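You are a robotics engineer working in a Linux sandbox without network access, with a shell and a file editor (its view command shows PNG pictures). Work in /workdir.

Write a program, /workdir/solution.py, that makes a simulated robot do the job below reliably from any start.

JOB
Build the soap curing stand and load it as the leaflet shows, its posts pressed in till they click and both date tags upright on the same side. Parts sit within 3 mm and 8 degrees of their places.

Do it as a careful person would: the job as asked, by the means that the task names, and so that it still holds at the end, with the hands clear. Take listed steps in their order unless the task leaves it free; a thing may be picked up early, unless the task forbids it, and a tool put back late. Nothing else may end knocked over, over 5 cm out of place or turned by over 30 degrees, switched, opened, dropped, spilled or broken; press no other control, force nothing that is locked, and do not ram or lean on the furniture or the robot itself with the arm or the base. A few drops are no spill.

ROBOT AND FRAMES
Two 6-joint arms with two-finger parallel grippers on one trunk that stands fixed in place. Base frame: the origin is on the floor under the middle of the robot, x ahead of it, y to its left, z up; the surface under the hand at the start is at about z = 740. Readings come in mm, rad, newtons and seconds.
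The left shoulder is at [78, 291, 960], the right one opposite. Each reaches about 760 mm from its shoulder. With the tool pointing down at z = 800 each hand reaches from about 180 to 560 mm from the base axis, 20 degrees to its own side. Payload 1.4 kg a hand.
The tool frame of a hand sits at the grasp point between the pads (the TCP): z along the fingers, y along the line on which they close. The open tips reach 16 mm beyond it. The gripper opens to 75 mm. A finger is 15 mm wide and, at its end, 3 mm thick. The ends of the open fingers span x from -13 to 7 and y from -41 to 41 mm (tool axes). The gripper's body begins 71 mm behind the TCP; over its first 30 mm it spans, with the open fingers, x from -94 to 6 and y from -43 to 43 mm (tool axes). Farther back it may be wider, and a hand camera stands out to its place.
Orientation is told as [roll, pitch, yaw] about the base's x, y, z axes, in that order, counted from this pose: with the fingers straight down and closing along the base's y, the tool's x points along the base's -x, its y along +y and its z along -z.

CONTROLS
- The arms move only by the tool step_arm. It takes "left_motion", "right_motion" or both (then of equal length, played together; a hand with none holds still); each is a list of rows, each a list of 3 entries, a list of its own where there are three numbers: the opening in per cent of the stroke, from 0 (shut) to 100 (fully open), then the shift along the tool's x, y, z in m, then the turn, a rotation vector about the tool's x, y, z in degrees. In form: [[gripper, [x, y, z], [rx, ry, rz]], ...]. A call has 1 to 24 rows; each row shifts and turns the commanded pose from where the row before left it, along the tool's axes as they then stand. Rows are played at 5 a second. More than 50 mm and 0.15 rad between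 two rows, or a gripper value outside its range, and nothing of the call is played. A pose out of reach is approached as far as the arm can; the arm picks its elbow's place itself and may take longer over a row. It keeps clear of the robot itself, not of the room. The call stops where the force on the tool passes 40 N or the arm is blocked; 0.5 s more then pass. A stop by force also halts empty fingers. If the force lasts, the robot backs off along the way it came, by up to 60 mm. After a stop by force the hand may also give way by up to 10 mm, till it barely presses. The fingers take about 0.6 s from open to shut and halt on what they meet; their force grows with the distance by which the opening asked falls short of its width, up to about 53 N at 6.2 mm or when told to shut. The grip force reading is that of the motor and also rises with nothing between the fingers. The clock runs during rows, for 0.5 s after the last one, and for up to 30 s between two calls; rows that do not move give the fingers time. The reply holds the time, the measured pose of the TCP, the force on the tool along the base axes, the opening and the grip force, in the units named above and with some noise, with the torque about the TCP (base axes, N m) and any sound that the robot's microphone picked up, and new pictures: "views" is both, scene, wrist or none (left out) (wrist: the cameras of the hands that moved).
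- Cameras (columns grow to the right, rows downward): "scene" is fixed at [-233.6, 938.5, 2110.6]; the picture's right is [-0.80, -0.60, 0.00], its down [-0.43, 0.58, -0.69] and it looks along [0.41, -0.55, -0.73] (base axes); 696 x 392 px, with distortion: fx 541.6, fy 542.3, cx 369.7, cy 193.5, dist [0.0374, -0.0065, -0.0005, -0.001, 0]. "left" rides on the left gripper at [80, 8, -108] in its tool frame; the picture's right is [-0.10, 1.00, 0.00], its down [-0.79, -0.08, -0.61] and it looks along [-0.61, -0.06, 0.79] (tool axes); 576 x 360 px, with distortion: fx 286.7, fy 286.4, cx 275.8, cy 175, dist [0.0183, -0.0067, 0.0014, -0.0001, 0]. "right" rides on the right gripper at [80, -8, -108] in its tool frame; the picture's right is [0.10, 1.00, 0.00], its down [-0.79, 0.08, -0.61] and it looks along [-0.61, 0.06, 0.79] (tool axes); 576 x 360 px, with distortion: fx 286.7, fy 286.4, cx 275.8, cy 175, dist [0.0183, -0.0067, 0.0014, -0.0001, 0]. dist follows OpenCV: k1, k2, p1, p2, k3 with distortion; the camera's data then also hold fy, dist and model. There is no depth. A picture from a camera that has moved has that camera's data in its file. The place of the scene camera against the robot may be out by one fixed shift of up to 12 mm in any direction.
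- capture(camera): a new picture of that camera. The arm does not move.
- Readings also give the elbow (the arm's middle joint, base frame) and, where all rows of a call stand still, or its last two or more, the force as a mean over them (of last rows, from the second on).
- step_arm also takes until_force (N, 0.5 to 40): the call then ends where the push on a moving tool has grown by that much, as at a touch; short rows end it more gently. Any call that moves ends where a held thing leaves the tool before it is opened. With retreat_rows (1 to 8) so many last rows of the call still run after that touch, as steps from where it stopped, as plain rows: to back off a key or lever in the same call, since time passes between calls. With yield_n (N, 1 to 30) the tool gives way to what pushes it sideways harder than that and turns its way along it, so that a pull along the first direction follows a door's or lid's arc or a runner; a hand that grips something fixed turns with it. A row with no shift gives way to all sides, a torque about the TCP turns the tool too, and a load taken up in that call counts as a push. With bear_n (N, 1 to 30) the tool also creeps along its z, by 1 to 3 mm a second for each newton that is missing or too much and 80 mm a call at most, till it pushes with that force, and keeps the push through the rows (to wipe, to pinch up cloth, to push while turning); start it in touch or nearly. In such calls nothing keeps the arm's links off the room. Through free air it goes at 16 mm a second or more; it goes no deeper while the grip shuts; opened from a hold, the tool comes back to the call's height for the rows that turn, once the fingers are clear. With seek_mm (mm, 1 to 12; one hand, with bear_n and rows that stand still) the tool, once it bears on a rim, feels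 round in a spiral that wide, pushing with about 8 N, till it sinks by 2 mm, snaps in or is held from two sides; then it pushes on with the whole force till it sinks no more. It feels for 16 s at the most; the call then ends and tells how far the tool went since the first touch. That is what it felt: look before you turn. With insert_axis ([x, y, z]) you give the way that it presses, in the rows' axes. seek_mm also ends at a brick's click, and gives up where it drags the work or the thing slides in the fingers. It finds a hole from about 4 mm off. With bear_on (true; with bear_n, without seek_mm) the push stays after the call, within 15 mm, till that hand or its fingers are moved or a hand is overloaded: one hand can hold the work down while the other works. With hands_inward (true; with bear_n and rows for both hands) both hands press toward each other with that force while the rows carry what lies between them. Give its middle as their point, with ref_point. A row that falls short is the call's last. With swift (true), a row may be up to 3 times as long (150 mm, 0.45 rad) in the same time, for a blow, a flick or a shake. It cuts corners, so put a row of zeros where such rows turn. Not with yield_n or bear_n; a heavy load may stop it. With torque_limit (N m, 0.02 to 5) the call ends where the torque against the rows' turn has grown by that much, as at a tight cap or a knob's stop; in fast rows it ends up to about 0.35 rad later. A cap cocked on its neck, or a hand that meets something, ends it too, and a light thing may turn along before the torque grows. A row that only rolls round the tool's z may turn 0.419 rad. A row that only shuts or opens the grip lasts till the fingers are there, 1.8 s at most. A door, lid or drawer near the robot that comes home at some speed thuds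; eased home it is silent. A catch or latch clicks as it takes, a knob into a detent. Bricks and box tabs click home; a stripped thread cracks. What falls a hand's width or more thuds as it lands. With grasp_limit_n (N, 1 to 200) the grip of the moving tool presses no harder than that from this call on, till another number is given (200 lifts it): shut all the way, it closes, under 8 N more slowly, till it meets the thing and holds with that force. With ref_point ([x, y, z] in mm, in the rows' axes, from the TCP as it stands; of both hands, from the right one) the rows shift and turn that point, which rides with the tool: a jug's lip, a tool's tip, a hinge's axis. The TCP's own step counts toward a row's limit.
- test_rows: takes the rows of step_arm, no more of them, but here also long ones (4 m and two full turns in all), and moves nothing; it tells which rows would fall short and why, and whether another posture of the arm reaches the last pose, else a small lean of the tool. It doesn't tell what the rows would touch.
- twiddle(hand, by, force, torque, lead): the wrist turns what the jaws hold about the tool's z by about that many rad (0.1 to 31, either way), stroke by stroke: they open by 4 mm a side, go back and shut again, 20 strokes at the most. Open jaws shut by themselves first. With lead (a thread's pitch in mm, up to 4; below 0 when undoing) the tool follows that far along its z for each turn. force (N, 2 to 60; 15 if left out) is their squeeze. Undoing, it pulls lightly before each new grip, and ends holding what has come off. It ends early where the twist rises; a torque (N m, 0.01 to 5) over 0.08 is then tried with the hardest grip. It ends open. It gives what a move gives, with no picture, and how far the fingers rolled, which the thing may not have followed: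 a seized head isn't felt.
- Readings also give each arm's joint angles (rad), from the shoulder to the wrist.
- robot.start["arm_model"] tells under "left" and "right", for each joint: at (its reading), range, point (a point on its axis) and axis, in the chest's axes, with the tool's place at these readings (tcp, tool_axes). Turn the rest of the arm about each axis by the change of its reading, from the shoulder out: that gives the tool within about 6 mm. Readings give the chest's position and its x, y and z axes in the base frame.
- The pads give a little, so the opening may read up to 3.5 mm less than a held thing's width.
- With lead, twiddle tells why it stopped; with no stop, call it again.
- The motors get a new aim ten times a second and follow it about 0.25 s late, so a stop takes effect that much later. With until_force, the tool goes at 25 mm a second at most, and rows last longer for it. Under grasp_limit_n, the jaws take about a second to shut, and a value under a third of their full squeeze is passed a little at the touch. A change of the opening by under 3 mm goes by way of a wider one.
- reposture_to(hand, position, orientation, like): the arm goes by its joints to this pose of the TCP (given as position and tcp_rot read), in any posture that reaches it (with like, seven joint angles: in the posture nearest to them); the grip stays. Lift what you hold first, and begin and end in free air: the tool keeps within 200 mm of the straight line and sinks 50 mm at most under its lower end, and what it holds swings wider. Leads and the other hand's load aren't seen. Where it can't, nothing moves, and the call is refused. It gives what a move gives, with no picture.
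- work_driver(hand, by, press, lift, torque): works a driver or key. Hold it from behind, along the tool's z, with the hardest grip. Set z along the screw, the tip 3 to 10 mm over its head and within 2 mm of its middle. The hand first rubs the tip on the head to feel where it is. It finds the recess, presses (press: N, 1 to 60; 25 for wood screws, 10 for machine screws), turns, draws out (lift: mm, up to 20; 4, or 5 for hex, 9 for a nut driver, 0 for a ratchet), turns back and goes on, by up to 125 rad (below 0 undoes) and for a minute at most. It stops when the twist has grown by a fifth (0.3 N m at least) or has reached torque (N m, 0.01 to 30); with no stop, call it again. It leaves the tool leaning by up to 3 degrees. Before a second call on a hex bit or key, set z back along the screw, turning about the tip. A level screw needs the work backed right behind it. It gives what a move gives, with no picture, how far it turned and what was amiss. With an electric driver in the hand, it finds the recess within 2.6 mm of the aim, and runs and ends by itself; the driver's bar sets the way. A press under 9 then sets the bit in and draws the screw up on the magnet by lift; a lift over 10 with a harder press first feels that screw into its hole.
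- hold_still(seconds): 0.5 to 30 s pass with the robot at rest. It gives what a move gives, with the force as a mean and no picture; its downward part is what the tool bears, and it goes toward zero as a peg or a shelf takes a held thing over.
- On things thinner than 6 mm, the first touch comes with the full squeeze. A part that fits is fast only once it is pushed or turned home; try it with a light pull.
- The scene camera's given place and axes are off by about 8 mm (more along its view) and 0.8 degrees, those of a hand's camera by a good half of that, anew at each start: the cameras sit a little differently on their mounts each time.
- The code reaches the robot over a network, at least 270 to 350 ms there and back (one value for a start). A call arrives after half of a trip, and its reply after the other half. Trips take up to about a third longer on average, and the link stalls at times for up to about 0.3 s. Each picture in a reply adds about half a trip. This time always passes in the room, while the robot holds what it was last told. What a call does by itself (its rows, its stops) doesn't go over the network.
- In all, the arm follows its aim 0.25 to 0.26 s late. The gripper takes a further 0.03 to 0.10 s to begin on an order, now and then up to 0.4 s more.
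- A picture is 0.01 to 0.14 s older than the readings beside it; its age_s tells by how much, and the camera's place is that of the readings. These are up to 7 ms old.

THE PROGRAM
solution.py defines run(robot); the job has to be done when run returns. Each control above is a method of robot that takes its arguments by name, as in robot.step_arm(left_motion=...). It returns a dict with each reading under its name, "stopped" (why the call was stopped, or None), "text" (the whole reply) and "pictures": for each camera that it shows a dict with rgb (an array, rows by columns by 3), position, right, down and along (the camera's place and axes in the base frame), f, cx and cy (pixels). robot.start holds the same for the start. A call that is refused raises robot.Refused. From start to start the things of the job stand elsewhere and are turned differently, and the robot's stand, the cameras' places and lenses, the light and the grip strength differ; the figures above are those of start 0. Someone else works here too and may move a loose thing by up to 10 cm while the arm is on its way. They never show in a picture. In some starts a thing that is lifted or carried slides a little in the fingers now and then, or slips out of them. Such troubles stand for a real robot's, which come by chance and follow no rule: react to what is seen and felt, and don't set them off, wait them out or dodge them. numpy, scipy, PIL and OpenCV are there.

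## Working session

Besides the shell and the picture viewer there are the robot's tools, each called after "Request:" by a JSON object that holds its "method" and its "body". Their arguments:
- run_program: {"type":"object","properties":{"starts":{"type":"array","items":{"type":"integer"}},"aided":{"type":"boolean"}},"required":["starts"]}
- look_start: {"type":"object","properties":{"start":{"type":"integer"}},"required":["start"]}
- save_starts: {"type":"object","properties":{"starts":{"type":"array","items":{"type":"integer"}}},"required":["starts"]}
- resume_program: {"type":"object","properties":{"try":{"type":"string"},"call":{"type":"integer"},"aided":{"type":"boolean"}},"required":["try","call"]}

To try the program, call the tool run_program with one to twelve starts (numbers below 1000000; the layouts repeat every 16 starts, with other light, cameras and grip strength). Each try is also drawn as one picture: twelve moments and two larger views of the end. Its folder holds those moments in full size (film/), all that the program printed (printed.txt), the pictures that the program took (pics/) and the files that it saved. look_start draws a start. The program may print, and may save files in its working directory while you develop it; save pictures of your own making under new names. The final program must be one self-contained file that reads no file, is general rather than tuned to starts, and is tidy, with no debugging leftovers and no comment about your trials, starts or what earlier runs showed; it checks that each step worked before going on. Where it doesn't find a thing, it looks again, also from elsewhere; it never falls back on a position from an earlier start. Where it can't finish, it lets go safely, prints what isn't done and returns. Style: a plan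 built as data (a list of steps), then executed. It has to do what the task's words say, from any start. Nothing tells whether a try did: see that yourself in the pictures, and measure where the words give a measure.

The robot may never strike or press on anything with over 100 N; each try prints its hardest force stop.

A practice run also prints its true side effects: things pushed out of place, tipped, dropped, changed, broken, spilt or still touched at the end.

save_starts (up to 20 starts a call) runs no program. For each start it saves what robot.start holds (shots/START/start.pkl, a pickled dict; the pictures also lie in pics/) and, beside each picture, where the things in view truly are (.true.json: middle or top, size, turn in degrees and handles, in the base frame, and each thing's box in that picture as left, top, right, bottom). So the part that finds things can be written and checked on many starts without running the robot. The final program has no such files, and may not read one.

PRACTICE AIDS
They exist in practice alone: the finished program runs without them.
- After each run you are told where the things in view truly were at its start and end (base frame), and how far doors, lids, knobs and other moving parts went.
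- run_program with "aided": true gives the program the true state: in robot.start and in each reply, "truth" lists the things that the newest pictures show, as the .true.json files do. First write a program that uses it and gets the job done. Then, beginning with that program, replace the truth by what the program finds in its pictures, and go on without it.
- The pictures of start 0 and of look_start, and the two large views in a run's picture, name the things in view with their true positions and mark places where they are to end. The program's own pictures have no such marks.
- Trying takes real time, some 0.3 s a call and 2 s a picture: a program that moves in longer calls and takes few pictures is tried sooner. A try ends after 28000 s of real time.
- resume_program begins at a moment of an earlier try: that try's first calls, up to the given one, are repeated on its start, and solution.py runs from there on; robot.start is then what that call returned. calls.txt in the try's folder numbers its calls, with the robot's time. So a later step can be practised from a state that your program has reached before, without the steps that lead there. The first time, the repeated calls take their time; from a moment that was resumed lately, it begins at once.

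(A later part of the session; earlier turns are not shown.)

```bash
cd /workdir; cat src/80_job.py
```

```text
# ------------------------------------------------------------------------- moving things

SQUEEZE = {"soap": 25, "tag": 25, "post": 50, "deck": 50}
# How exactly a thing has to meet its seat, and how deep the seats are.
PLAY = {"soap": 0.8, "tag": 0.6, "post": 0.6, "deck": 1.2}
SEAT_DEPTH, ABOVE_SOAPS = 12.0, 58.0
# Slips in the fingers to look for while less than a share of the edges agrees: down, ahead and round.
SLIPS = ((0.8, (0, 6, 12, 18, -6), (0,), (0, 9, -9, 18, -18)),
         (0.6, (-10, 0, 10, 20), (-24, -12, 0, 12, 24), range(-48, 49, 12)))
TABLE_PRESS, PATIENCE = 7.0, 14


class Handling:
    """One move: takes a thing and leaves it in its seat, or on the table."""

    def __init__(self, scene, move):
        self.scene, self.move, self.arm, self.thing = scene, move, move.arm, move.thing
        self.target, self.anchor, self.depth = move.target, move.arm.hold, SEAT_DEPTH
        self.hover = ABOVE_SOAPS if move.seat and move.thing.kind == "tag" else LIFT
        if move.seat:
            self.tray = scene.trays[move.seat.tray]
            self.in_tray = inverse(self.tray.pose) @ move.target
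            self.depth -= self.in_tray[2, 3] - move.seat.offset[2]

    def carry_out(self):
        """The deck hides the base once it is held, so the base is sighted before."""
        if self.move.grasp.width == 0:
            self.drag()
            return
        if self.thing.kind == "deck" and self.move.seat and not self.arm.load:
            self.scene.go(self.arm, shift(LIFT * Z) @ self.target @ self.move.grasp.pose)
            self.aim(self.arm.look())
        if self.arm.load or self.take():
            self.scene.go(self.arm, self.tool_at(self.hover))
            if self.move.seat:
                self.insert()
            else:
                self.lower()
            self.leave()

    def grasp_pose(self):
        return swung(self.thing.pose, self.move.askew) @ self.move.grasp.pose

    def widest_opening(self):
        """The fingers open wider than they must where there is room."""
        least, obstacles = opening_for(self.move.grasp.width, self.move.askew), self.scene.obstacles(self.thing)
        joints = self.arm.solve(approach_poses(self.grasp_pose())[:3])[0]
        gaps = [obstacles.clearance(self.arm, joints, hand_balls(min(STROKE, least + more))).min() for more in (0, 6, 12)]
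        return min(STROKE, least + 6 * sum(gap > min(7, gaps[0] - 0.1) for gap in gaps[1:]))

    def approach(self, pose):
        """Moves gently to a pose. The joints' friction may stop the move, but not twice at one spot."""
        arm = self.arm
        for _ in range(4):
            before = arm.pose
            stopped = arm.slide(pose, pace=5, until_force=18)
            if apart(arm.pose, pose)[0] < 4:
                return
            if not stopped:
                arm.slide(arm.pose, onward=True)
            if apart(before, arm.pose)[0] < 3:
                break
        arm.slide(backed(arm.pose, RETREAT), pace=8)
        raise Trouble(f"the fingers met something at the {self.thing.name}")

    def take(self):
        """Grips the thing and lifts it. Returns False if it stands otherwise than the move was planned for."""
        arm, thing, grasp, planned = self.arm, self.thing, self.move.grasp, self.thing.pose
        arm.opening = self.widest_opening()
        self.scene.go(arm, backed(self.grasp_pose(), BACK_OFF))
        self.scene.confirm(arm.look(), thing)
        distance, angle = apart(planned, thing.pose)
        if distance > 9 or angle > 8:
            return False
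        if arm.opening - grasp.width < 9:
            self.approach(backed(self.grasp_pose(), 34))
            self.scene.confirm(arm.look(), thing)
            arm.settle(backed(self.grasp_pose(), 30), 16 * Z, 0.7)
        self.approach(self.grasp_pose())
        astray = difference(self.grasp_pose(), arm.pose) * (1, 0, 1, 0, 1, 0)
        if thing.kind == "tag" and grasp.width > 6:
            arm.slide(shift(-TABLE_PRESS * Z) @ self.grasp_pose(), pace=3)
            astray = np.zeros(6)
        arm.grip(0, SQUEEZE[thing.kind])
        if not max(0.8, grasp.width - 4.5) < arm.width < grasp.width + 3:
            arm.grip(opening_for(grasp.width, self.move.askew))
            arm.slide(backed(arm.pose, BACK_OFF), pace=10)
            self.scene.mislay(thing)
            raise Trouble(f"the {thing.name} was not gripped well")
        self.anchor = inverse(grasp.pose @ twist(astray))
        arm.load, arm.hold, arm.span = thing, self.anchor, arm.width
        thing.seat, thing.vouched = None, False
        arm.slide(shift(LIFT * Z) @ arm.pose, pace=7)
        return True

    def sight_load(self, picture):
        """Finds how the thing sits in the fingers, in which it may have slid or swung."""
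        arm, thing, tool = self.arm, self.thing, picture.tool
        model, held = Thing(thing.kind, thing.colour, None, gripped=True), tool @ self.anchor
        prior, reaches = spread((2, 0.5, 2), (1, 2, 1), tool[:3, :3]), (8, 6, 4, 3, 2, 2)
        near = [other for other in self.scene.others(thing) if other.kind in TRAY_TOP or other.seat]
        ahead = unit(np.cross(tool[:3, 1], Z))

        def worth(fit):
            model.pose, (distance, angle) = fit.pose, apart(held, fit.pose)
            change = np.clip(2 * distance + angle - 4, 0, 10) + 0.25 * distance + 0.8 * angle
            return 130 * fit.support / (fit.samples + 10) + 40 * filling([picture], model, near) - change

        fit = fit_edges([picture], model, held, prior, reaches, near)
        in_view = fit.samples > 22
        for enough, *slips in SLIPS:
            if in_view and share(fit) < enough - 0.2 * (thing.kind == "deck"):
                starts = [shift(side * ahead - drop * Z) @ tool @ turn(Y, swing) @ self.anchor
                          for drop, side, swing in itertools.product(*slips)]
                fit = max([fit] + [fit_edges([picture], model, start, prior, reaches, near) for start in starts], key=worth)
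        if in_view and share(fit) > 0.36:
            if max(apart(held, fit.pose)) > 3:
                fit = fit_edges([picture], model, fit.pose, prior, reaches[2:], near)
                self.anchor = inverse(tool) @ fit.pose
            arm.hold = inverse(tool) @ fit.pose
        thing.pose = tool @ arm.hold
        return fit

    def aim(self, picture):
        """Finds the seat as this picture has it, if it shows enough of the tray."""
        seen = self.scene.sight_tray(picture, self.tray, self.target @ inverse(self.in_tray))
        if seen is not None:
            self.target = seen @ self.in_tray
        return seen is not None

    def sight(self):
        picture = self.arm.look()
        self.sight_load(picture)
        if self.move.seat and self.thing.kind != "deck":
            self.aim(picture)

    def tool_at(self, height, offset=(0, 0)):
        """The tool's pose when the thing is so high above its target."""
        return shift(np.r_[offset, height]) @ self.target @ inverse(self.arm.hold)

    def height(self):
        return (self.arm.pose @ self.arm.hold)[2, 3] - self.target[2, 3]

    def sink(self, height):
        """Moves straight down or up to a height. Returns how far the thing stays above it."""
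        arm = self.arm
        aimed = (arm.aim @ arm.hold)[2, 3] - self.target[2, 3]
        arm.slide(shift((height - aimed) * Z) @ arm.aim, pace=3.5, onward=True)
        return self.height() - height

    def line_up(self, height):
        """Brings the thing upright above its target, however it has come to sit in the fingers."""
        for _ in range(3):
            self.sight()
            distance, angle = apart(self.tool_at(self.height()), self.arm.pose)
            if distance < 6 and angle < 4:
                return
            joints, room = self.arm.solve(np.array([self.tool_at(0), self.tool_at(height)]))
            gap = self.scene.obstacles(self.thing).clearance(self.arm, joints, hand_balls(self.arm.width)).min()
            if room.min() < -6 or gap < -3:
                self.sink(self.hover)
                raise Trouble(f"the {self.thing.name} has moved too far in the fingers")
            if self.height() < height - 10:
                self.sink(height)
            self.arm.slide(self.tool_at(height - 4), pace=6)

    def come_down(self):
        """Lines the thing up. A tag is first sighted above the soaps, which hide it lower down."""
        if self.hover > LIFT:
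            self.line_up(self.hover)
            self.arm.settle(self.tool_at(self.hover - 6), self.foot(), 1.5)
            self.arm.slide(self.tool_at(LIFT), pace=5)
        self.line_up(self.hover)

    def foot(self):
        """The lowest point of the held thing, in the tool frame."""
        return carry(self.arm.hold, -FOOT[self.thing.kind] * self.target[2, :3])

    def insert(self):
        """Lowers the thing into its seat. Where it meets the rim, it looks again and tries beside."""
        arm, thing = self.arm, self.thing
        self.come_down()
        for attempt in range(18):
            offset = spokes(8)[attempt * 3 % 8, :2] * max(0, attempt - 1) ** 0.5 * PLAY[thing.kind]
            arm.settle(self.tool_at(self.depth + 3.5, offset), self.foot(), PLAY[thing.kind])
            if self.push_home():
                self.scene.pressed.add(self.move.seat)
                return
            self.sink(self.depth + 4)
            if attempt % 4 == 3 or max(apart(self.tool_at(self.height()), arm.pose)) > 6:
                self.sink(self.hover)
                self.come_down()
        self.sink(self.hover)
        raise Trouble(f"the {thing.name} does not go into its place")

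    def push_home(self):
        """Lowers the thing by steps. Where it stays behind, a look tells the rim from the seat.

        A post has to click, or to stand the hardest push at its full depth.
        """
        arm, post = self.arm, self.thing.kind == "post"
        arm.heard = ""
        for height in self.depth - np.array((5, 10, 15, 21, 27) if post else (5, 10, 15, 19)):
            self.sink(height)
            if post and "snap" in arm.heard:
                return True
            if self.height() > max(height, 0) + 2.8:
                self.sight()
                if self.height() > 0.7 * self.depth:
                    return False
            if height < 0 and self.height() < 0.3 * self.depth and not post:
                break
        if not post:
            self.sight()
        return self.height() < 1 + self.depth / 4 and apart(self.target, arm.pose @ arm.hold)[1] < 6

    def lower(self):
        """Lowers the thing till the table bears it."""
        self.line_up(LIFT)
        for height in (3, -3, -7, -11):
            if self.sink(height) > 2.5 and height < 0:
                break

    def leave(self):
        """Lets go, backs off and checks that the thing stands as it should."""
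        arm, thing, seat = self.arm, self.thing, self.move.seat
        if (arm.pose - arm.aim)[2, 3] > 4.5:
            self.sink(self.height() - 2)
        thing.pose, thing.seat, arm.load = arm.pose @ arm.hold, seat, None
        if seat:
            self.scene.snap(thing, seat)
            self.target = self.target @ inverse(self.in_tray) @ inverse(self.tray.pose) @ thing.pose
            self.in_tray = inverse(self.tray.pose) @ thing.pose
        arm.grip(release_for(self.move.grasp.width))
        arm.slide(backed(arm.pose, RETREAT), pace=8)
        picture = arm.look()
        if not seat:
            self.scene.confirm(picture, thing)
            return
        if thing.kind != "deck":
            self.aim(picture)
        fit = fit_edges([picture], thing, self.target, spread(2, 2), (6, 4, 3, 2, 2), self.scene.others(thing))
        if share(fit) < 0.45 or not self.scene.sits(Thing(thing.kind, thing.colour, fit.pose), seat, self.target):
            self.scene.inspect([thing])
        self.tray.vouched = False
        if not thing.seat:
            raise Trouble(f"the {thing.name} does not sit in its place")

    def drag(self):
        """Presses the fingertips on the thing and draws it along. A standing soap falls over by that."""
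        arm, thing = self.arm, self.thing
        way = shift(self.target[:3, 3] - thing.position)
        arm.opening = 0
        self.scene.go(arm, backed(self.grasp_pose(), BACK_OFF))
        self.scene.confirm(arm.look(), thing)
        self.approach(shift(8 * Z) @ self.grasp_pose())
        arm.slide(shift(-TABLE_PRESS * Z) @ self.grasp_pose(), pace=4)
        arm.slide(way @ arm.aim, pace=4, onward=True)
        arm.slide(shift(LIFT * Z) @ arm.pose, pace=8)
        thing.pose, thing.failures, thing.vouched = way @ thing.pose, [], False
        self.scene.mislay(thing)


class Job:
    """Works through the steps of a plan."""

    def __init__(self, robot, plan):
        self.scene = Scene(robot, [seat for step in plan for seat in step.seats])
        self.troubles = (Trouble, robot.Refused)

    def open_seats(self, *steps):
        """The empty seats of the first of these steps that has any."""
        for step in steps:
            seats = [seat for seat in step.seats if all(thing.seat != seat for thing in self.scene.things)]
            if seats:
                return seats
        return []

    def planner(self, thing, without=()):
        scene = self.scene
        return Planner(scene.arms, scene.table, thing, [other for other in scene.others(thing) if other not in without])

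    def next_move(self, seats):
        """Shares the loose things out among the seats and chooses the move to make first."""
        scene, pairs, direct = self.scene, [], {}
        for arm in scene.arms:
            if arm.load:
                return self.onward_move(arm, seats)
        for kind, colour in sorted({seat[:2] for seat in seats}):
            own = [seat for seat in seats if seat[:2] == (kind, colour)]
            loose = [thing for thing in scene.things if (thing.kind, thing.colour, thing.seat) == (kind, colour, None)]
            for thing in loose:
                planner = self.planner(thing)
                for seat in own:
                    move = planner.move_to(seat, scene.seat_pose(seat), scene.active, True)
                    far = 8 + norm(thing.position - scene.seat_pose(seat)[:3, 3]) / 300
                    direct[thing, seat] = (move.cost if move else far), move
            pairs += min((list(zip(things, own)) for things in itertools.permutations(loose, len(own))),
                         key=lambda share_out: sum(direct[pair][0] for pair in share_out))
        # Far posts go in first, since near ones would be in the way.
        pairs.sort(key=lambda pair: direct[pair][0] - (pair[1].kind == "post") * scene.seat_pose(pair[1])[0, 3] / 25)
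        for thing, seat in pairs:
            cost, move = direct[thing, seat]
            if cost > REGRASP_COST:
                move = self.planner(thing).move_to(seat, scene.seat_pose(seat), scene.active, False)
            if len(thing.failures) > 3:
                move = self.planner(thing).drag_nearer() or move
            if move:
                return move
        for thing, seat in pairs:
            move = self.clearing_move(thing, seat) or self.planner(thing).drag_nearer()
            if move:
                return move
        scene.inspect([pairs[0][0]])
        raise Trouble(f"the {pairs[0][0].name} can't be taken")

    def onward_move(self, arm, seats):
        """A move for a thing that is still held: to a seat, or else to the table for a new grip."""
        scene, thing = self.scene, arm.load
        thing.pose = arm.pose @ arm.hold
        planner = self.planner(thing)
        move = cheapest(planner.move_to(seat, scene.seat_pose(seat), arm, True)
                        for seat in seats if seat[:2] == (thing.kind, thing.colour))
        if move is None or thing.kind in ("soap", "deck") and len(thing.failures) % 2 == 0:
            move = planner.move_aside() or move or planner.move_aside(anyhow=True)
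        if move is None:
            raise Trouble(f"there is no place for the {thing.name}")
        return move

    def clearing_move(self, thing, seat):
        """A move that takes away a loose soap which leaves the thing or the hand no room."""
        scene = self.scene
        loose = [other for other in scene.others(thing) if other.kind == "soap" and not other.seat]
        move = self.planner(thing, loose).move_to(seat, scene.seat_pose(seat), scene.active, False)
        if move:
            tools = approach_poses(np.array([swung(thing.pose, move.askew), move.target]) @ move.grasp.pose)
            joints = move.arm.solve(tools.reshape(-1, 4, 4))[0]
            balls = hand_balls(opening_for(move.grasp.width, move.askew))
            places = [thing.position, move.target[:3, 3]]
            for other in loose:
                gap = min(Obstacles([other]).clearance(move.arm, joints, balls).min(),
                          Obstacles([other]).gaps(carry(move.target, surface_points(thing))).min())
                aside = self.planner(other).move_aside(places + [other.position]) if gap < 3 else None
                if aside:
                    return aside
        return None

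    def make(self, move):
        """Makes a move, and notes how the hand stood if it fails."""
        try:
            Handling(self.scene, move).carry_out()
        except Dropped:
            raise
        except self.troubles:
            move.thing.failures.append((move.arm, move.arm.pose))
            raise

    def attempt(self, action, *arguments):
        """The result of an action, or False if something went wrong in it."""
        try:
            return action(*arguments)
        except self.troubles as trouble:
            print(f"Trying again: {trouble}")
            if isinstance(trouble, Dropped):
                self.scene.mislay(trouble.thing)
            return False

    def advance(self, steps):
        """Makes the next move for these steps. With none left, returns whether all is seen to be well."""
        scene = self.scene
        scene.find_lost()
        if self.open_seats(*steps):
            self.make(self.next_move(self.open_seats(*steps)))
            return False
        scene.inspect([thing for thing in scene.things if thing.seat in steps[-1].seats])
        return not self.open_seats(*steps)

    def work_off(self, steps):
        """Fills the seats of the last step, and any of the steps before that have come empty."""
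        most, tries = 0, 0
        while not self.attempt(self.advance, steps):
            seated = sum(bool(thing.seat) for thing in self.scene.things)
            most, tries = max(most, seated), 0 if seated > most else tries + 1
            if tries > PATIENCE:
                raise Trouble("too many tries have failed")

    def withdraw(self):
        """Sets down what a hand may still hold, and takes the hands out of the way."""
        for arm in self.scene.arms:
            if arm.load:
                self.make(self.onward_move(arm, []))
        self.scene.park(self.scene.active)
        return True
```

```bash
cd /workdir; cat src/10_geometry.py src/20_arm.py src/25_shapes.py
```

```text
"""Builds the soap curing stand and loads it as the leaflet shows.

Lengths are in mm and poses are 4 x 4 matrices in the robot's base frame. Everything is
found with the two hand cameras. The job itself is the list PLAN at the end of the file.
"""
import functools
import itertools
from collections import namedtuple

import cv2
import numpy as np


class Trouble(Exception):
    """Something did not work as it should."""


class Dropped(Trouble):
    """A held thing has left the fingers."""

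    def __init__(self, thing):
        super().__init__(f"the {thing.name} slipped out of the fingers")
        self.thing = thing


# ------------------------------------------------------------------------------ geometry

X, Y, Z = np.eye(3)
inverse = np.linalg.inv


def norm(vectors):
    return np.linalg.norm(vectors, axis=-1)


def unit(vectors):
    return vectors / (norm(vectors)[..., None] + 1e-12)


def shift(position):
    pose = np.eye(4)
    pose[:3, 3] = position
    return pose


def twist(step):
    """The pose of a step given as three shifts and a rotation vector in rad."""
    pose = shift(step[:3])
    pose[:3, :3] = cv2.Rodrigues(np.array(step[3:], float))[0]
    return pose


def turn(axis, degrees):
    return twist(np.r_[0, 0, 0, axis * np.radians(degrees)])


def difference(start, end):
    """The step that leads from one pose to another, in the axes of the first."""
    step = inverse(start) @ end
    return np.r_[step[:3, 3], cv2.Rodrigues(step[:3, :3].copy())[0].ravel()]


def apart(first, second):
    """Distance and angle in degrees between two poses."""
    step = difference(first, second)
    return norm(step[:3]), np.degrees(norm(step[3:]))


def carry(pose, points):
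    """Points given in a frame, in the frame that its pose is given in."""
    return points @ pose[:3, :3].T + pose[:3, 3]


def heading(vector):
    return np.degrees(np.arctan2(vector[1], vector[0]))


def level(position, yaw):
    return shift(position) @ turn(Z, yaw)


def hand_pose(position, yaw=0, lean=0, roll=0):
    """Fingers down, turned by yaw; a positive lean points them away from the camera."""
    return level(position, yaw) @ turn(X, roll) @ turn(Y, 180 - lean)


def straight(start, end, pace, least=0):
    """Poses on the straight way to end, at most pace mm apart."""
    step = difference(start, end)
    count = int(max(norm(step[:3]) / pace, norm(step[3:]) * 300 / pace, least)) + 1
    return [start @ twist(step * (k + 1) / count) for k in range(count)]


# ---------------------------------------------------------------------------------- arms

UPPER_ARM, FOREARM, FOREARM_BEND = 264.0, np.hypot(60, 245), np.arctan2(60, 245)
WRIST_LINK = 74.0
WRIST_TO_TCP = np.array([44.0, 0.0, 166.3])
JOINT_LOW = np.array([-2.58, -1.535, 0.035, -1.535, 0.035, -2.059])
JOINT_HIGH = np.array([3.01, 2.059, 3.05, 1.535, 3.106, 2.059])
STROKE = 75.0
# The joints give with the posture, but only slowly: by about so many rad in a row.
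GIVE_PACE = 0.012


def spin(axis, angle):
    """Rotation matrices about a coordinate axis (0, 1, 2) for an array of angles."""
    matrix = np.zeros(np.shape(angle) + (3, 3))
    first, second = (axis + 1) % 3, (axis + 2) % 3
    matrix[..., axis, axis] = 1
    matrix[..., first, first] = matrix[..., second, second] = np.cos(angle)
    matrix[..., second, first] = np.sin(angle)
    matrix[..., first, second] = -np.sin(angle)
    return matrix


class Chain:
    """The kinematics of one arm as drawn. All methods take arrays of joints or poses."""

    def __init__(self, side):
        self.side = side
        self.shoulder = np.array([60.0, 300.0 * side, 960.0])
        self.flange = np.array([[1, 0, 0], [0, 0, -side], [0, side, 0]], float)

    def links(self, joints):
        """Elbow, end of the forearm and wrist."""
        azimuth = -self.side * joints[..., :1]
        pitch = np.cumsum(joints[..., 1:4], axis=-1) - [0, FOREARM_BEND, 0]
        lengths = np.array([UPPER_ARM, FOREARM, WRIST_LINK])
        out = 20 + np.cumsum(lengths * np.sin(pitch), axis=-1)
        up = np.cumsum(lengths * np.cos(pitch), axis=-1)
        return self.shoulder + np.stack([out * np.cos(azimuth), out * np.sin(azimuth), up], -1)

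    def forward(self, joints):
        rotation = (spin(2, -self.side * joints[..., 0]) @ spin(1, joints[..., 1:4].sum(-1))
                    @ spin(0, -self.side * joints[..., 4]) @ spin(1, joints[..., 5]) @ self.flange)
        pose = np.zeros(joints.shape[:-1] + (4, 4))
        pose[..., :3, :3] = rotation
        pose[..., :3, 3] = self.links(joints)[..., 2, :] + rotation @ WRIST_TO_TCP
        pose[..., 3, 3] = 1
        return pose

    def solve(self, pose):
        """The joints for a pose, and by how many mm the arm could stretch farther."""
        rotation = pose[..., :3, :3]
        wrist = pose[..., :3, 3] - rotation @ WRIST_TO_TCP - self.shoulder
        azimuth = np.arctan2(wrist[..., 1], wrist[..., 0])
        local = spin(2, -azimuth) @ rotation
        pitch = np.arctan2(local[..., 0, 2], local[..., 2, 2]) % (2 * np.pi)
        out = norm(wrist[..., :2]) - 20 - WRIST_LINK * np.sin(pitch)
        up = wrist[..., 2] - WRIST_LINK * np.cos(pitch)
        span = np.hypot(out, up)
        bend = np.arccos(np.clip((span ** 2 - UPPER_ARM ** 2 - FOREARM ** 2)
                                 / (2 * UPPER_ARM * FOREARM), -1, 1))
        upper = np.arctan2(out, up) - np.arctan2(FOREARM * np.sin(bend),
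                                                 UPPER_ARM + FOREARM * np.cos(bend))
        elbow = bend + FOREARM_BEND
        local = spin(1, -pitch) @ local
        swing = np.arctan2(local[..., 2, 2], -self.side * local[..., 1, 2])
        local = spin(0, self.side * swing) @ local @ self.flange.T
        joints = np.stack([-self.side * azimuth, upper, elbow, pitch - upper - elbow, swing,
                           np.arctan2(local[..., 0, 2], local[..., 0, 0])], -1)
        return joints, UPPER_ARM + FOREARM - span


def sag(joints):
    """How far the arm's own weight bends its joints, against a middling posture."""
    pitch = np.cumsum(joints[..., 1:4], axis=-1) - [0, FOREARM_BEND, 0]
    lever = np.sin(pitch)
    hand = (1.0 + 0.8 * np.sin(joints[..., 4])) * lever[..., 2]
    bent = np.zeros_like(joints)
    bent[..., 1] = 0.03 * (8.7 * lever[..., 0] + 5.2 * lever[..., 1] + hand - 10)
    bent[..., 2] = 0.2 * (5.2 * lever[..., 1] + hand - 5.5)
    bent[..., 3] = 0.35 * (hand - 0.7)
    return np.radians(bent)


class Arm:
    """One arm. Poses are true ones: the errors of its readings are taken out here.

    error holds the offsets of the six joints, the shift of the shoulder and the step by
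    which the camera sits off its mount.
    """

    def __init__(self, robot, name, side):
        self.robot, self.name, self.side = robot, name, side
        self.chain = Chain(side)
        self.error = np.zeros(15)
        self.note(robot.start)
        self.mount = inverse(self.read) @ camera_pose(robot.start["pictures"][name])
        self.fingertip = None
        self.opening, self.asked, self.aimed = self.width, self.width, self.joints
        self.load, self.hold, self.span = None, None, 0.0
        self.heard = ""

    def note(self, reply):
        roll, pitch, yaw = np.degrees(reply[self.name + "_tcp_rot"])
        self.read = (shift(reply[self.name + "_position"]) @ turn(Z, yaw) @ turn(Y, pitch)
                     @ turn(X, roll) @ turn(Y, 180))
        self.joints = self.chain.solve(self.read)[0]
        self.width = reply[self.name + "_gripper_width"]

    def true(self, joints, error=None):
        error = self.error if error is None else error
        return shift(error[6:9]) @ self.chain.forward(joints + error[:6] + sag(joints))

    def true_joints(self, joints):
        return self.chain.solve(self.true(joints))[0]

    @property
    def pose(self):
        return self.true(self.joints)

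    @property
    def aim(self):
        """The pose that the last move was meant to reach."""
        return self.true(self.aimed)

    @property
    def eye(self):
        """The camera's pose in the tool frame."""
        return self.mount @ twist(self.error[9:])

    def solve(self, pose):
        """The joint readings for true poses, and the room left (below 0: out of reach)."""
        joints, stretch = self.chain.solve(shift(-self.error[6:9]) @ pose)
        joints = joints - self.error[:6]
        joints = joints - sag(joints)
        limits = np.minimum(joints - JOINT_LOW, JOINT_HIGH - joints).min(-1)
        elbow = np.maximum(joints[..., 2] - FOREARM_BEND, 0)
        stretch = np.minimum(stretch, (UPPER_ARM + FOREARM) * (1 - np.cos(elbow / 2)))
        return joints, np.minimum(stretch - 4, 150 * (limits - 0.04))

    def send(self, steps, **options):
        """Plays steps of the tool. Returns whether the robot stopped them.

        The fingers take up a new opening only once they are well away from where they were.
        """
        gone = np.cumsum([norm(step[:3]) for step in steps])
        grips = np.clip(100 * np.where(gone < min(50, gone[-1]), self.asked, self.opening) / STROKE, 0, 100)
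        rows = [[grip, (step[:3] / 1000).tolist(), np.degrees(step[3:]).tolist()]
                for grip, step in zip(grips.tolist(), steps)]
        self.asked = self.opening
        for first in range(0, len(rows), 24):
            reply = self.robot.step_arm(**{self.name + "_motion": rows[first:first + 24]}, **options)
            self.note(reply)
            self.heard += str(reply.get("heard") or "")
            if self.load and self.width < self.span / 2:
                thing, self.load, self.aimed = self.load, None, self.joints
                thing.pose = self.pose @ self.hold
                raise Dropped(thing)
            if reply["stopped"]:
                self.aimed = self.joints
                return True
        return False

    def play(self, way, onward=False, **options):
        """Moves through a list of joint readings. Returns whether the move was stopped.

        A move starts where the arm has got to, which takes out its droop. An onward move
        starts from the last aim instead, so that pushes on something do not pile up.
        """
        poses = [self.chain.forward(self.aimed) if onward else self.read]
        corners = np.vstack([self.aimed if onward else self.joints, way])
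        for joints, give in zip(way, np.diff(self.true_joints(corners) - corners, axis=0)):
            poses += straight(poses[-1], self.chain.forward(joints), 43, abs(give).max() / GIVE_PACE)
        self.aimed = way[-1]
        return self.send([difference(*pair) for pair in zip(poses, poses[1:])], **options)

    def slide(self, pose, pace=20, onward=False, **options):
        """Moves to a pose in a straight line, by pace mm a row."""
        joints = self.solve(np.array(straight(self.aim if onward else self.pose, pose, pace)))[0]
        return self.play(joints, onward, **options)

    def settle(self, pose, point, tolerance):
        """Moves to a pose till a point of the tool frame is in its place, seen from above.

        Returns False if something keeps the tool from getting down there.
        """
        for _ in range(4):
            self.slide(pose, pace=5)
            astray = carry(self.pose, point) - carry(pose, point)
            if astray[2] > 4 or norm(astray[:2]) < tolerance:
                break
            pose = shift(max(astray[2] - 1, 0) * Z) @ pose
        return astray[2] <= 4

    def look(self):
        return Picture(self.robot.capture(camera=self.name)["pictures"][self.name], self)

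    def grip(self, opening, squeeze=None):
        self.opening = opening
        self.send([np.zeros(6)], **({} if squeeze is None else {"grasp_limit_n": squeeze}))


# -------------------------------------------------------------------------------- shapes
# An edge sample is a row of a point, the normals of its two faces and a kind.

OUTLINE, RIM, CREASE = 0, 1, 2
Shape = namedtuple("Shape", "edges boxes rounding")
TABLE_Z, MAT_Z = 740.0, 746.0
POCKETS_Y = (121.1, 78.6, 36.05, -36.05, -78.6, -121.1)
HOLES = {"back left": (34, 162.1), "back right": (34, -162.1),
         "front left": (-34, 162.1), "front right": (-34, -162.1)}
SLOT_X, POCKET_DEPTH, SLOT_DEPTH = -36.1, 12.0, 12.0
TRAY_TOP = {"base": 30.0, "deck": 20.0}
PLATE_TOP = {"base": 18.0, "deck": 8.0}
SOAP_HALF, TAG_HALF = np.array([35.0, 11.0, 25.0]), np.array([1.5, 20.0, 20.0])
POST_BODY, POST_PEG = 82.0, 12.0
# The deck's handle without its ends, which a finger may brush.
HANDLE_HALF = np.array([20.0, 5.0, 19.0])
CORNERS = np.array(list(itertools.product((-1, 1), repeat=3)))


def edge(start, end, face, other, kind, spacing, least=1):
    start, end = np.array(start, float), np.array(end, float)
    length = norm(end - start)
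    count = max(least, int(length / spacing))
    margin = min(1.0 / length, 0.5)
    along = margin + (np.arange(count) + 0.5) / count * (1 - 2 * margin)
    return np.c_[start + (end - start) * along[:, None], np.tile(np.r_[face, other, kind], (count, 1))]


def box_edges(centre, half, spacing):
    found = []
    for k, a, b in itertools.product(range(3), (-1, 1), (-1, 1)):
        along, face, other = np.eye(3)[k], a * np.eye(3)[k - 1], b * np.eye(3)[k - 2]
        middle = centre + (face + other) * half
        found.append(edge(middle - along * half, middle + along * half, face, other, OUTLINE, spacing,
                          least=12 if along @ half > 9 else 3))
    return np.vstack(found)


def recess_edges(centre, half, spacing):
    return np.vstack([edge(centre + (out - along) * half, centre + (out + along) * half, Z, -out, RIM, spacing)
                      for out, along in ((X, Y), (-X, Y), (Y, X), (-Y, X))])


def spokes(count):
    angle = np.arange(count) * 2 * np.pi / count
    return np.c_[np.cos(angle), np.sin(angle), np.zeros(count)]


def tray_shape(name):
    plate, top = PLATE_TOP[name], TRAY_TOP[name]
    boxes = [(plate / 2 * Z, np.array([50, 178, plate / 2])), (top / 2 * Z, np.array([46, 141, top / 2]))]
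    edges = [box_edges(centre, half, 8) for centre, half in boxes]
    edges += [recess_edges(np.array([0, y, top]), np.array([36.3, 12.3, 0]), 5.5) for y in POCKETS_Y]
    edges.append(recess_edges(np.array([SLOT_X, 0, top]), np.array([2.1, 21, 0]), 4))
    for x, y in HOLES.values():
        out = spokes(20)
        edges.append(np.c_[[x, y, plate] + out * (6.0 if name == "deck" else 5.4),
                           np.tile(Z, (20, 1)), -out, np.full(20, RIM)])
    if name == "deck":
        boxes.append((39 * Z, HANDLE_HALF))
    return Shape(np.vstack(edges), boxes, 0.0)


def block_shape(half, rounding, spacing):
    return Shape(box_edges(np.zeros(3), half - rounding, spacing), [(np.zeros(3), half)], rounding)


def post_shape():
    """A post about its middle: chamfered peg below, pointed peg above."""
    end = POST_BODY / 2
    parts = [[(0, -end - POST_PEG), (3.6, -end - POST_PEG), (5, -end - POST_PEG + 2), (5, -end)],
             [(0, -end), (9, -end), (9, end), (0, end)],
             [(5, end), (5, end + 7), (2.8, end + POST_PEG), (0, end + POST_PEG)]]
    edges = []
    for part, out in itertools.product(parts, spokes(16)):
        sides = [carry(turn(Z, half), out) for half in (-11.25, 11.25)]
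        before = None
        for (r0, z0), (r1, z1) in zip(part, part[1:]):
            face, *facets = (unit(radial * (z1 - z0) - Z * (r1 - r0)) for radial in [out] + sides)
            if z1 > z0:
                edges.append(edge(out * r0 + Z * z0, out * r1 + Z * z1, *facets, OUTLINE, 4 if r0 > 8 else 1.6))
            if before is not None:
                edges.append(np.r_[out * r0 + Z * z0, before, face, OUTLINE][None])
            before = face
    boxes = [(np.zeros(3), np.array([7.0, 8.5, end])), (np.zeros(3), np.array([2.0, 2.5, end + POST_PEG]))]
    return Shape(np.vstack(edges), boxes, 0.0)


SHAPES = {"base": tray_shape("base"), "deck": tray_shape("deck"), "post": post_shape(),
          "soap": block_shape(SOAP_HALF, 1.2, 4.5), "tag": block_shape(TAG_HALF, 0.3, 2.5)}


def finger_points(opening):
    """Points on the outlines of both fingers, in the tool frame."""
    points = []
    for z, thickness in ((16, 2.5), (6, 3.5), (-4, 5), (-15, 6.7), (-27, 12), (-40, 18), (-53, 24), (-71, 24)):
        far = -7 - (16 - z)
        for x in np.linspace(7.5, far, 2 + int((16 - z) / 17)):
            points += [(x, side * (opening / 2 + out), z) for side in (-1, 1) for out in (0, thickness)]
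    return np.array(points)


class Thing:
    """A part of the job: its kind (a key of SHAPES), colour and last known pose.

    vouched tells that it was doubted, but several pictures have just shown it in its place.
    """

    def __init__(self, kind, colour, pose, gripped=False):
        self.kind, self.colour, self.pose, self.gripped = kind, colour, pose, gripped
        self.shape = SHAPES[kind]
        self.seat, self.failures, self.vouched = None, [], False

    @property
    def position(self):
        return self.pose[:3, 3]

    @property
    def name(self):
        return f"{self.colour} {self.kind}" if self.kind in ("soap", "tag") else self.kind

    def covers(self, points, margin):
        """Which points lie above or below the thing, or within a margin of it."""
        corners = np.vstack([centre + half * CORNERS for centre, half in self.shape.boxes])
        middle, size, yaw = cv2.minAreaRect(carry(self.pose, corners)[:, :2].astype(np.float32))
        local = (points[..., :2] - middle) @ turn(Z, yaw)[:2, :2]
        return np.all(abs(local) < np.array(size) / 2 + margin, -1)
```

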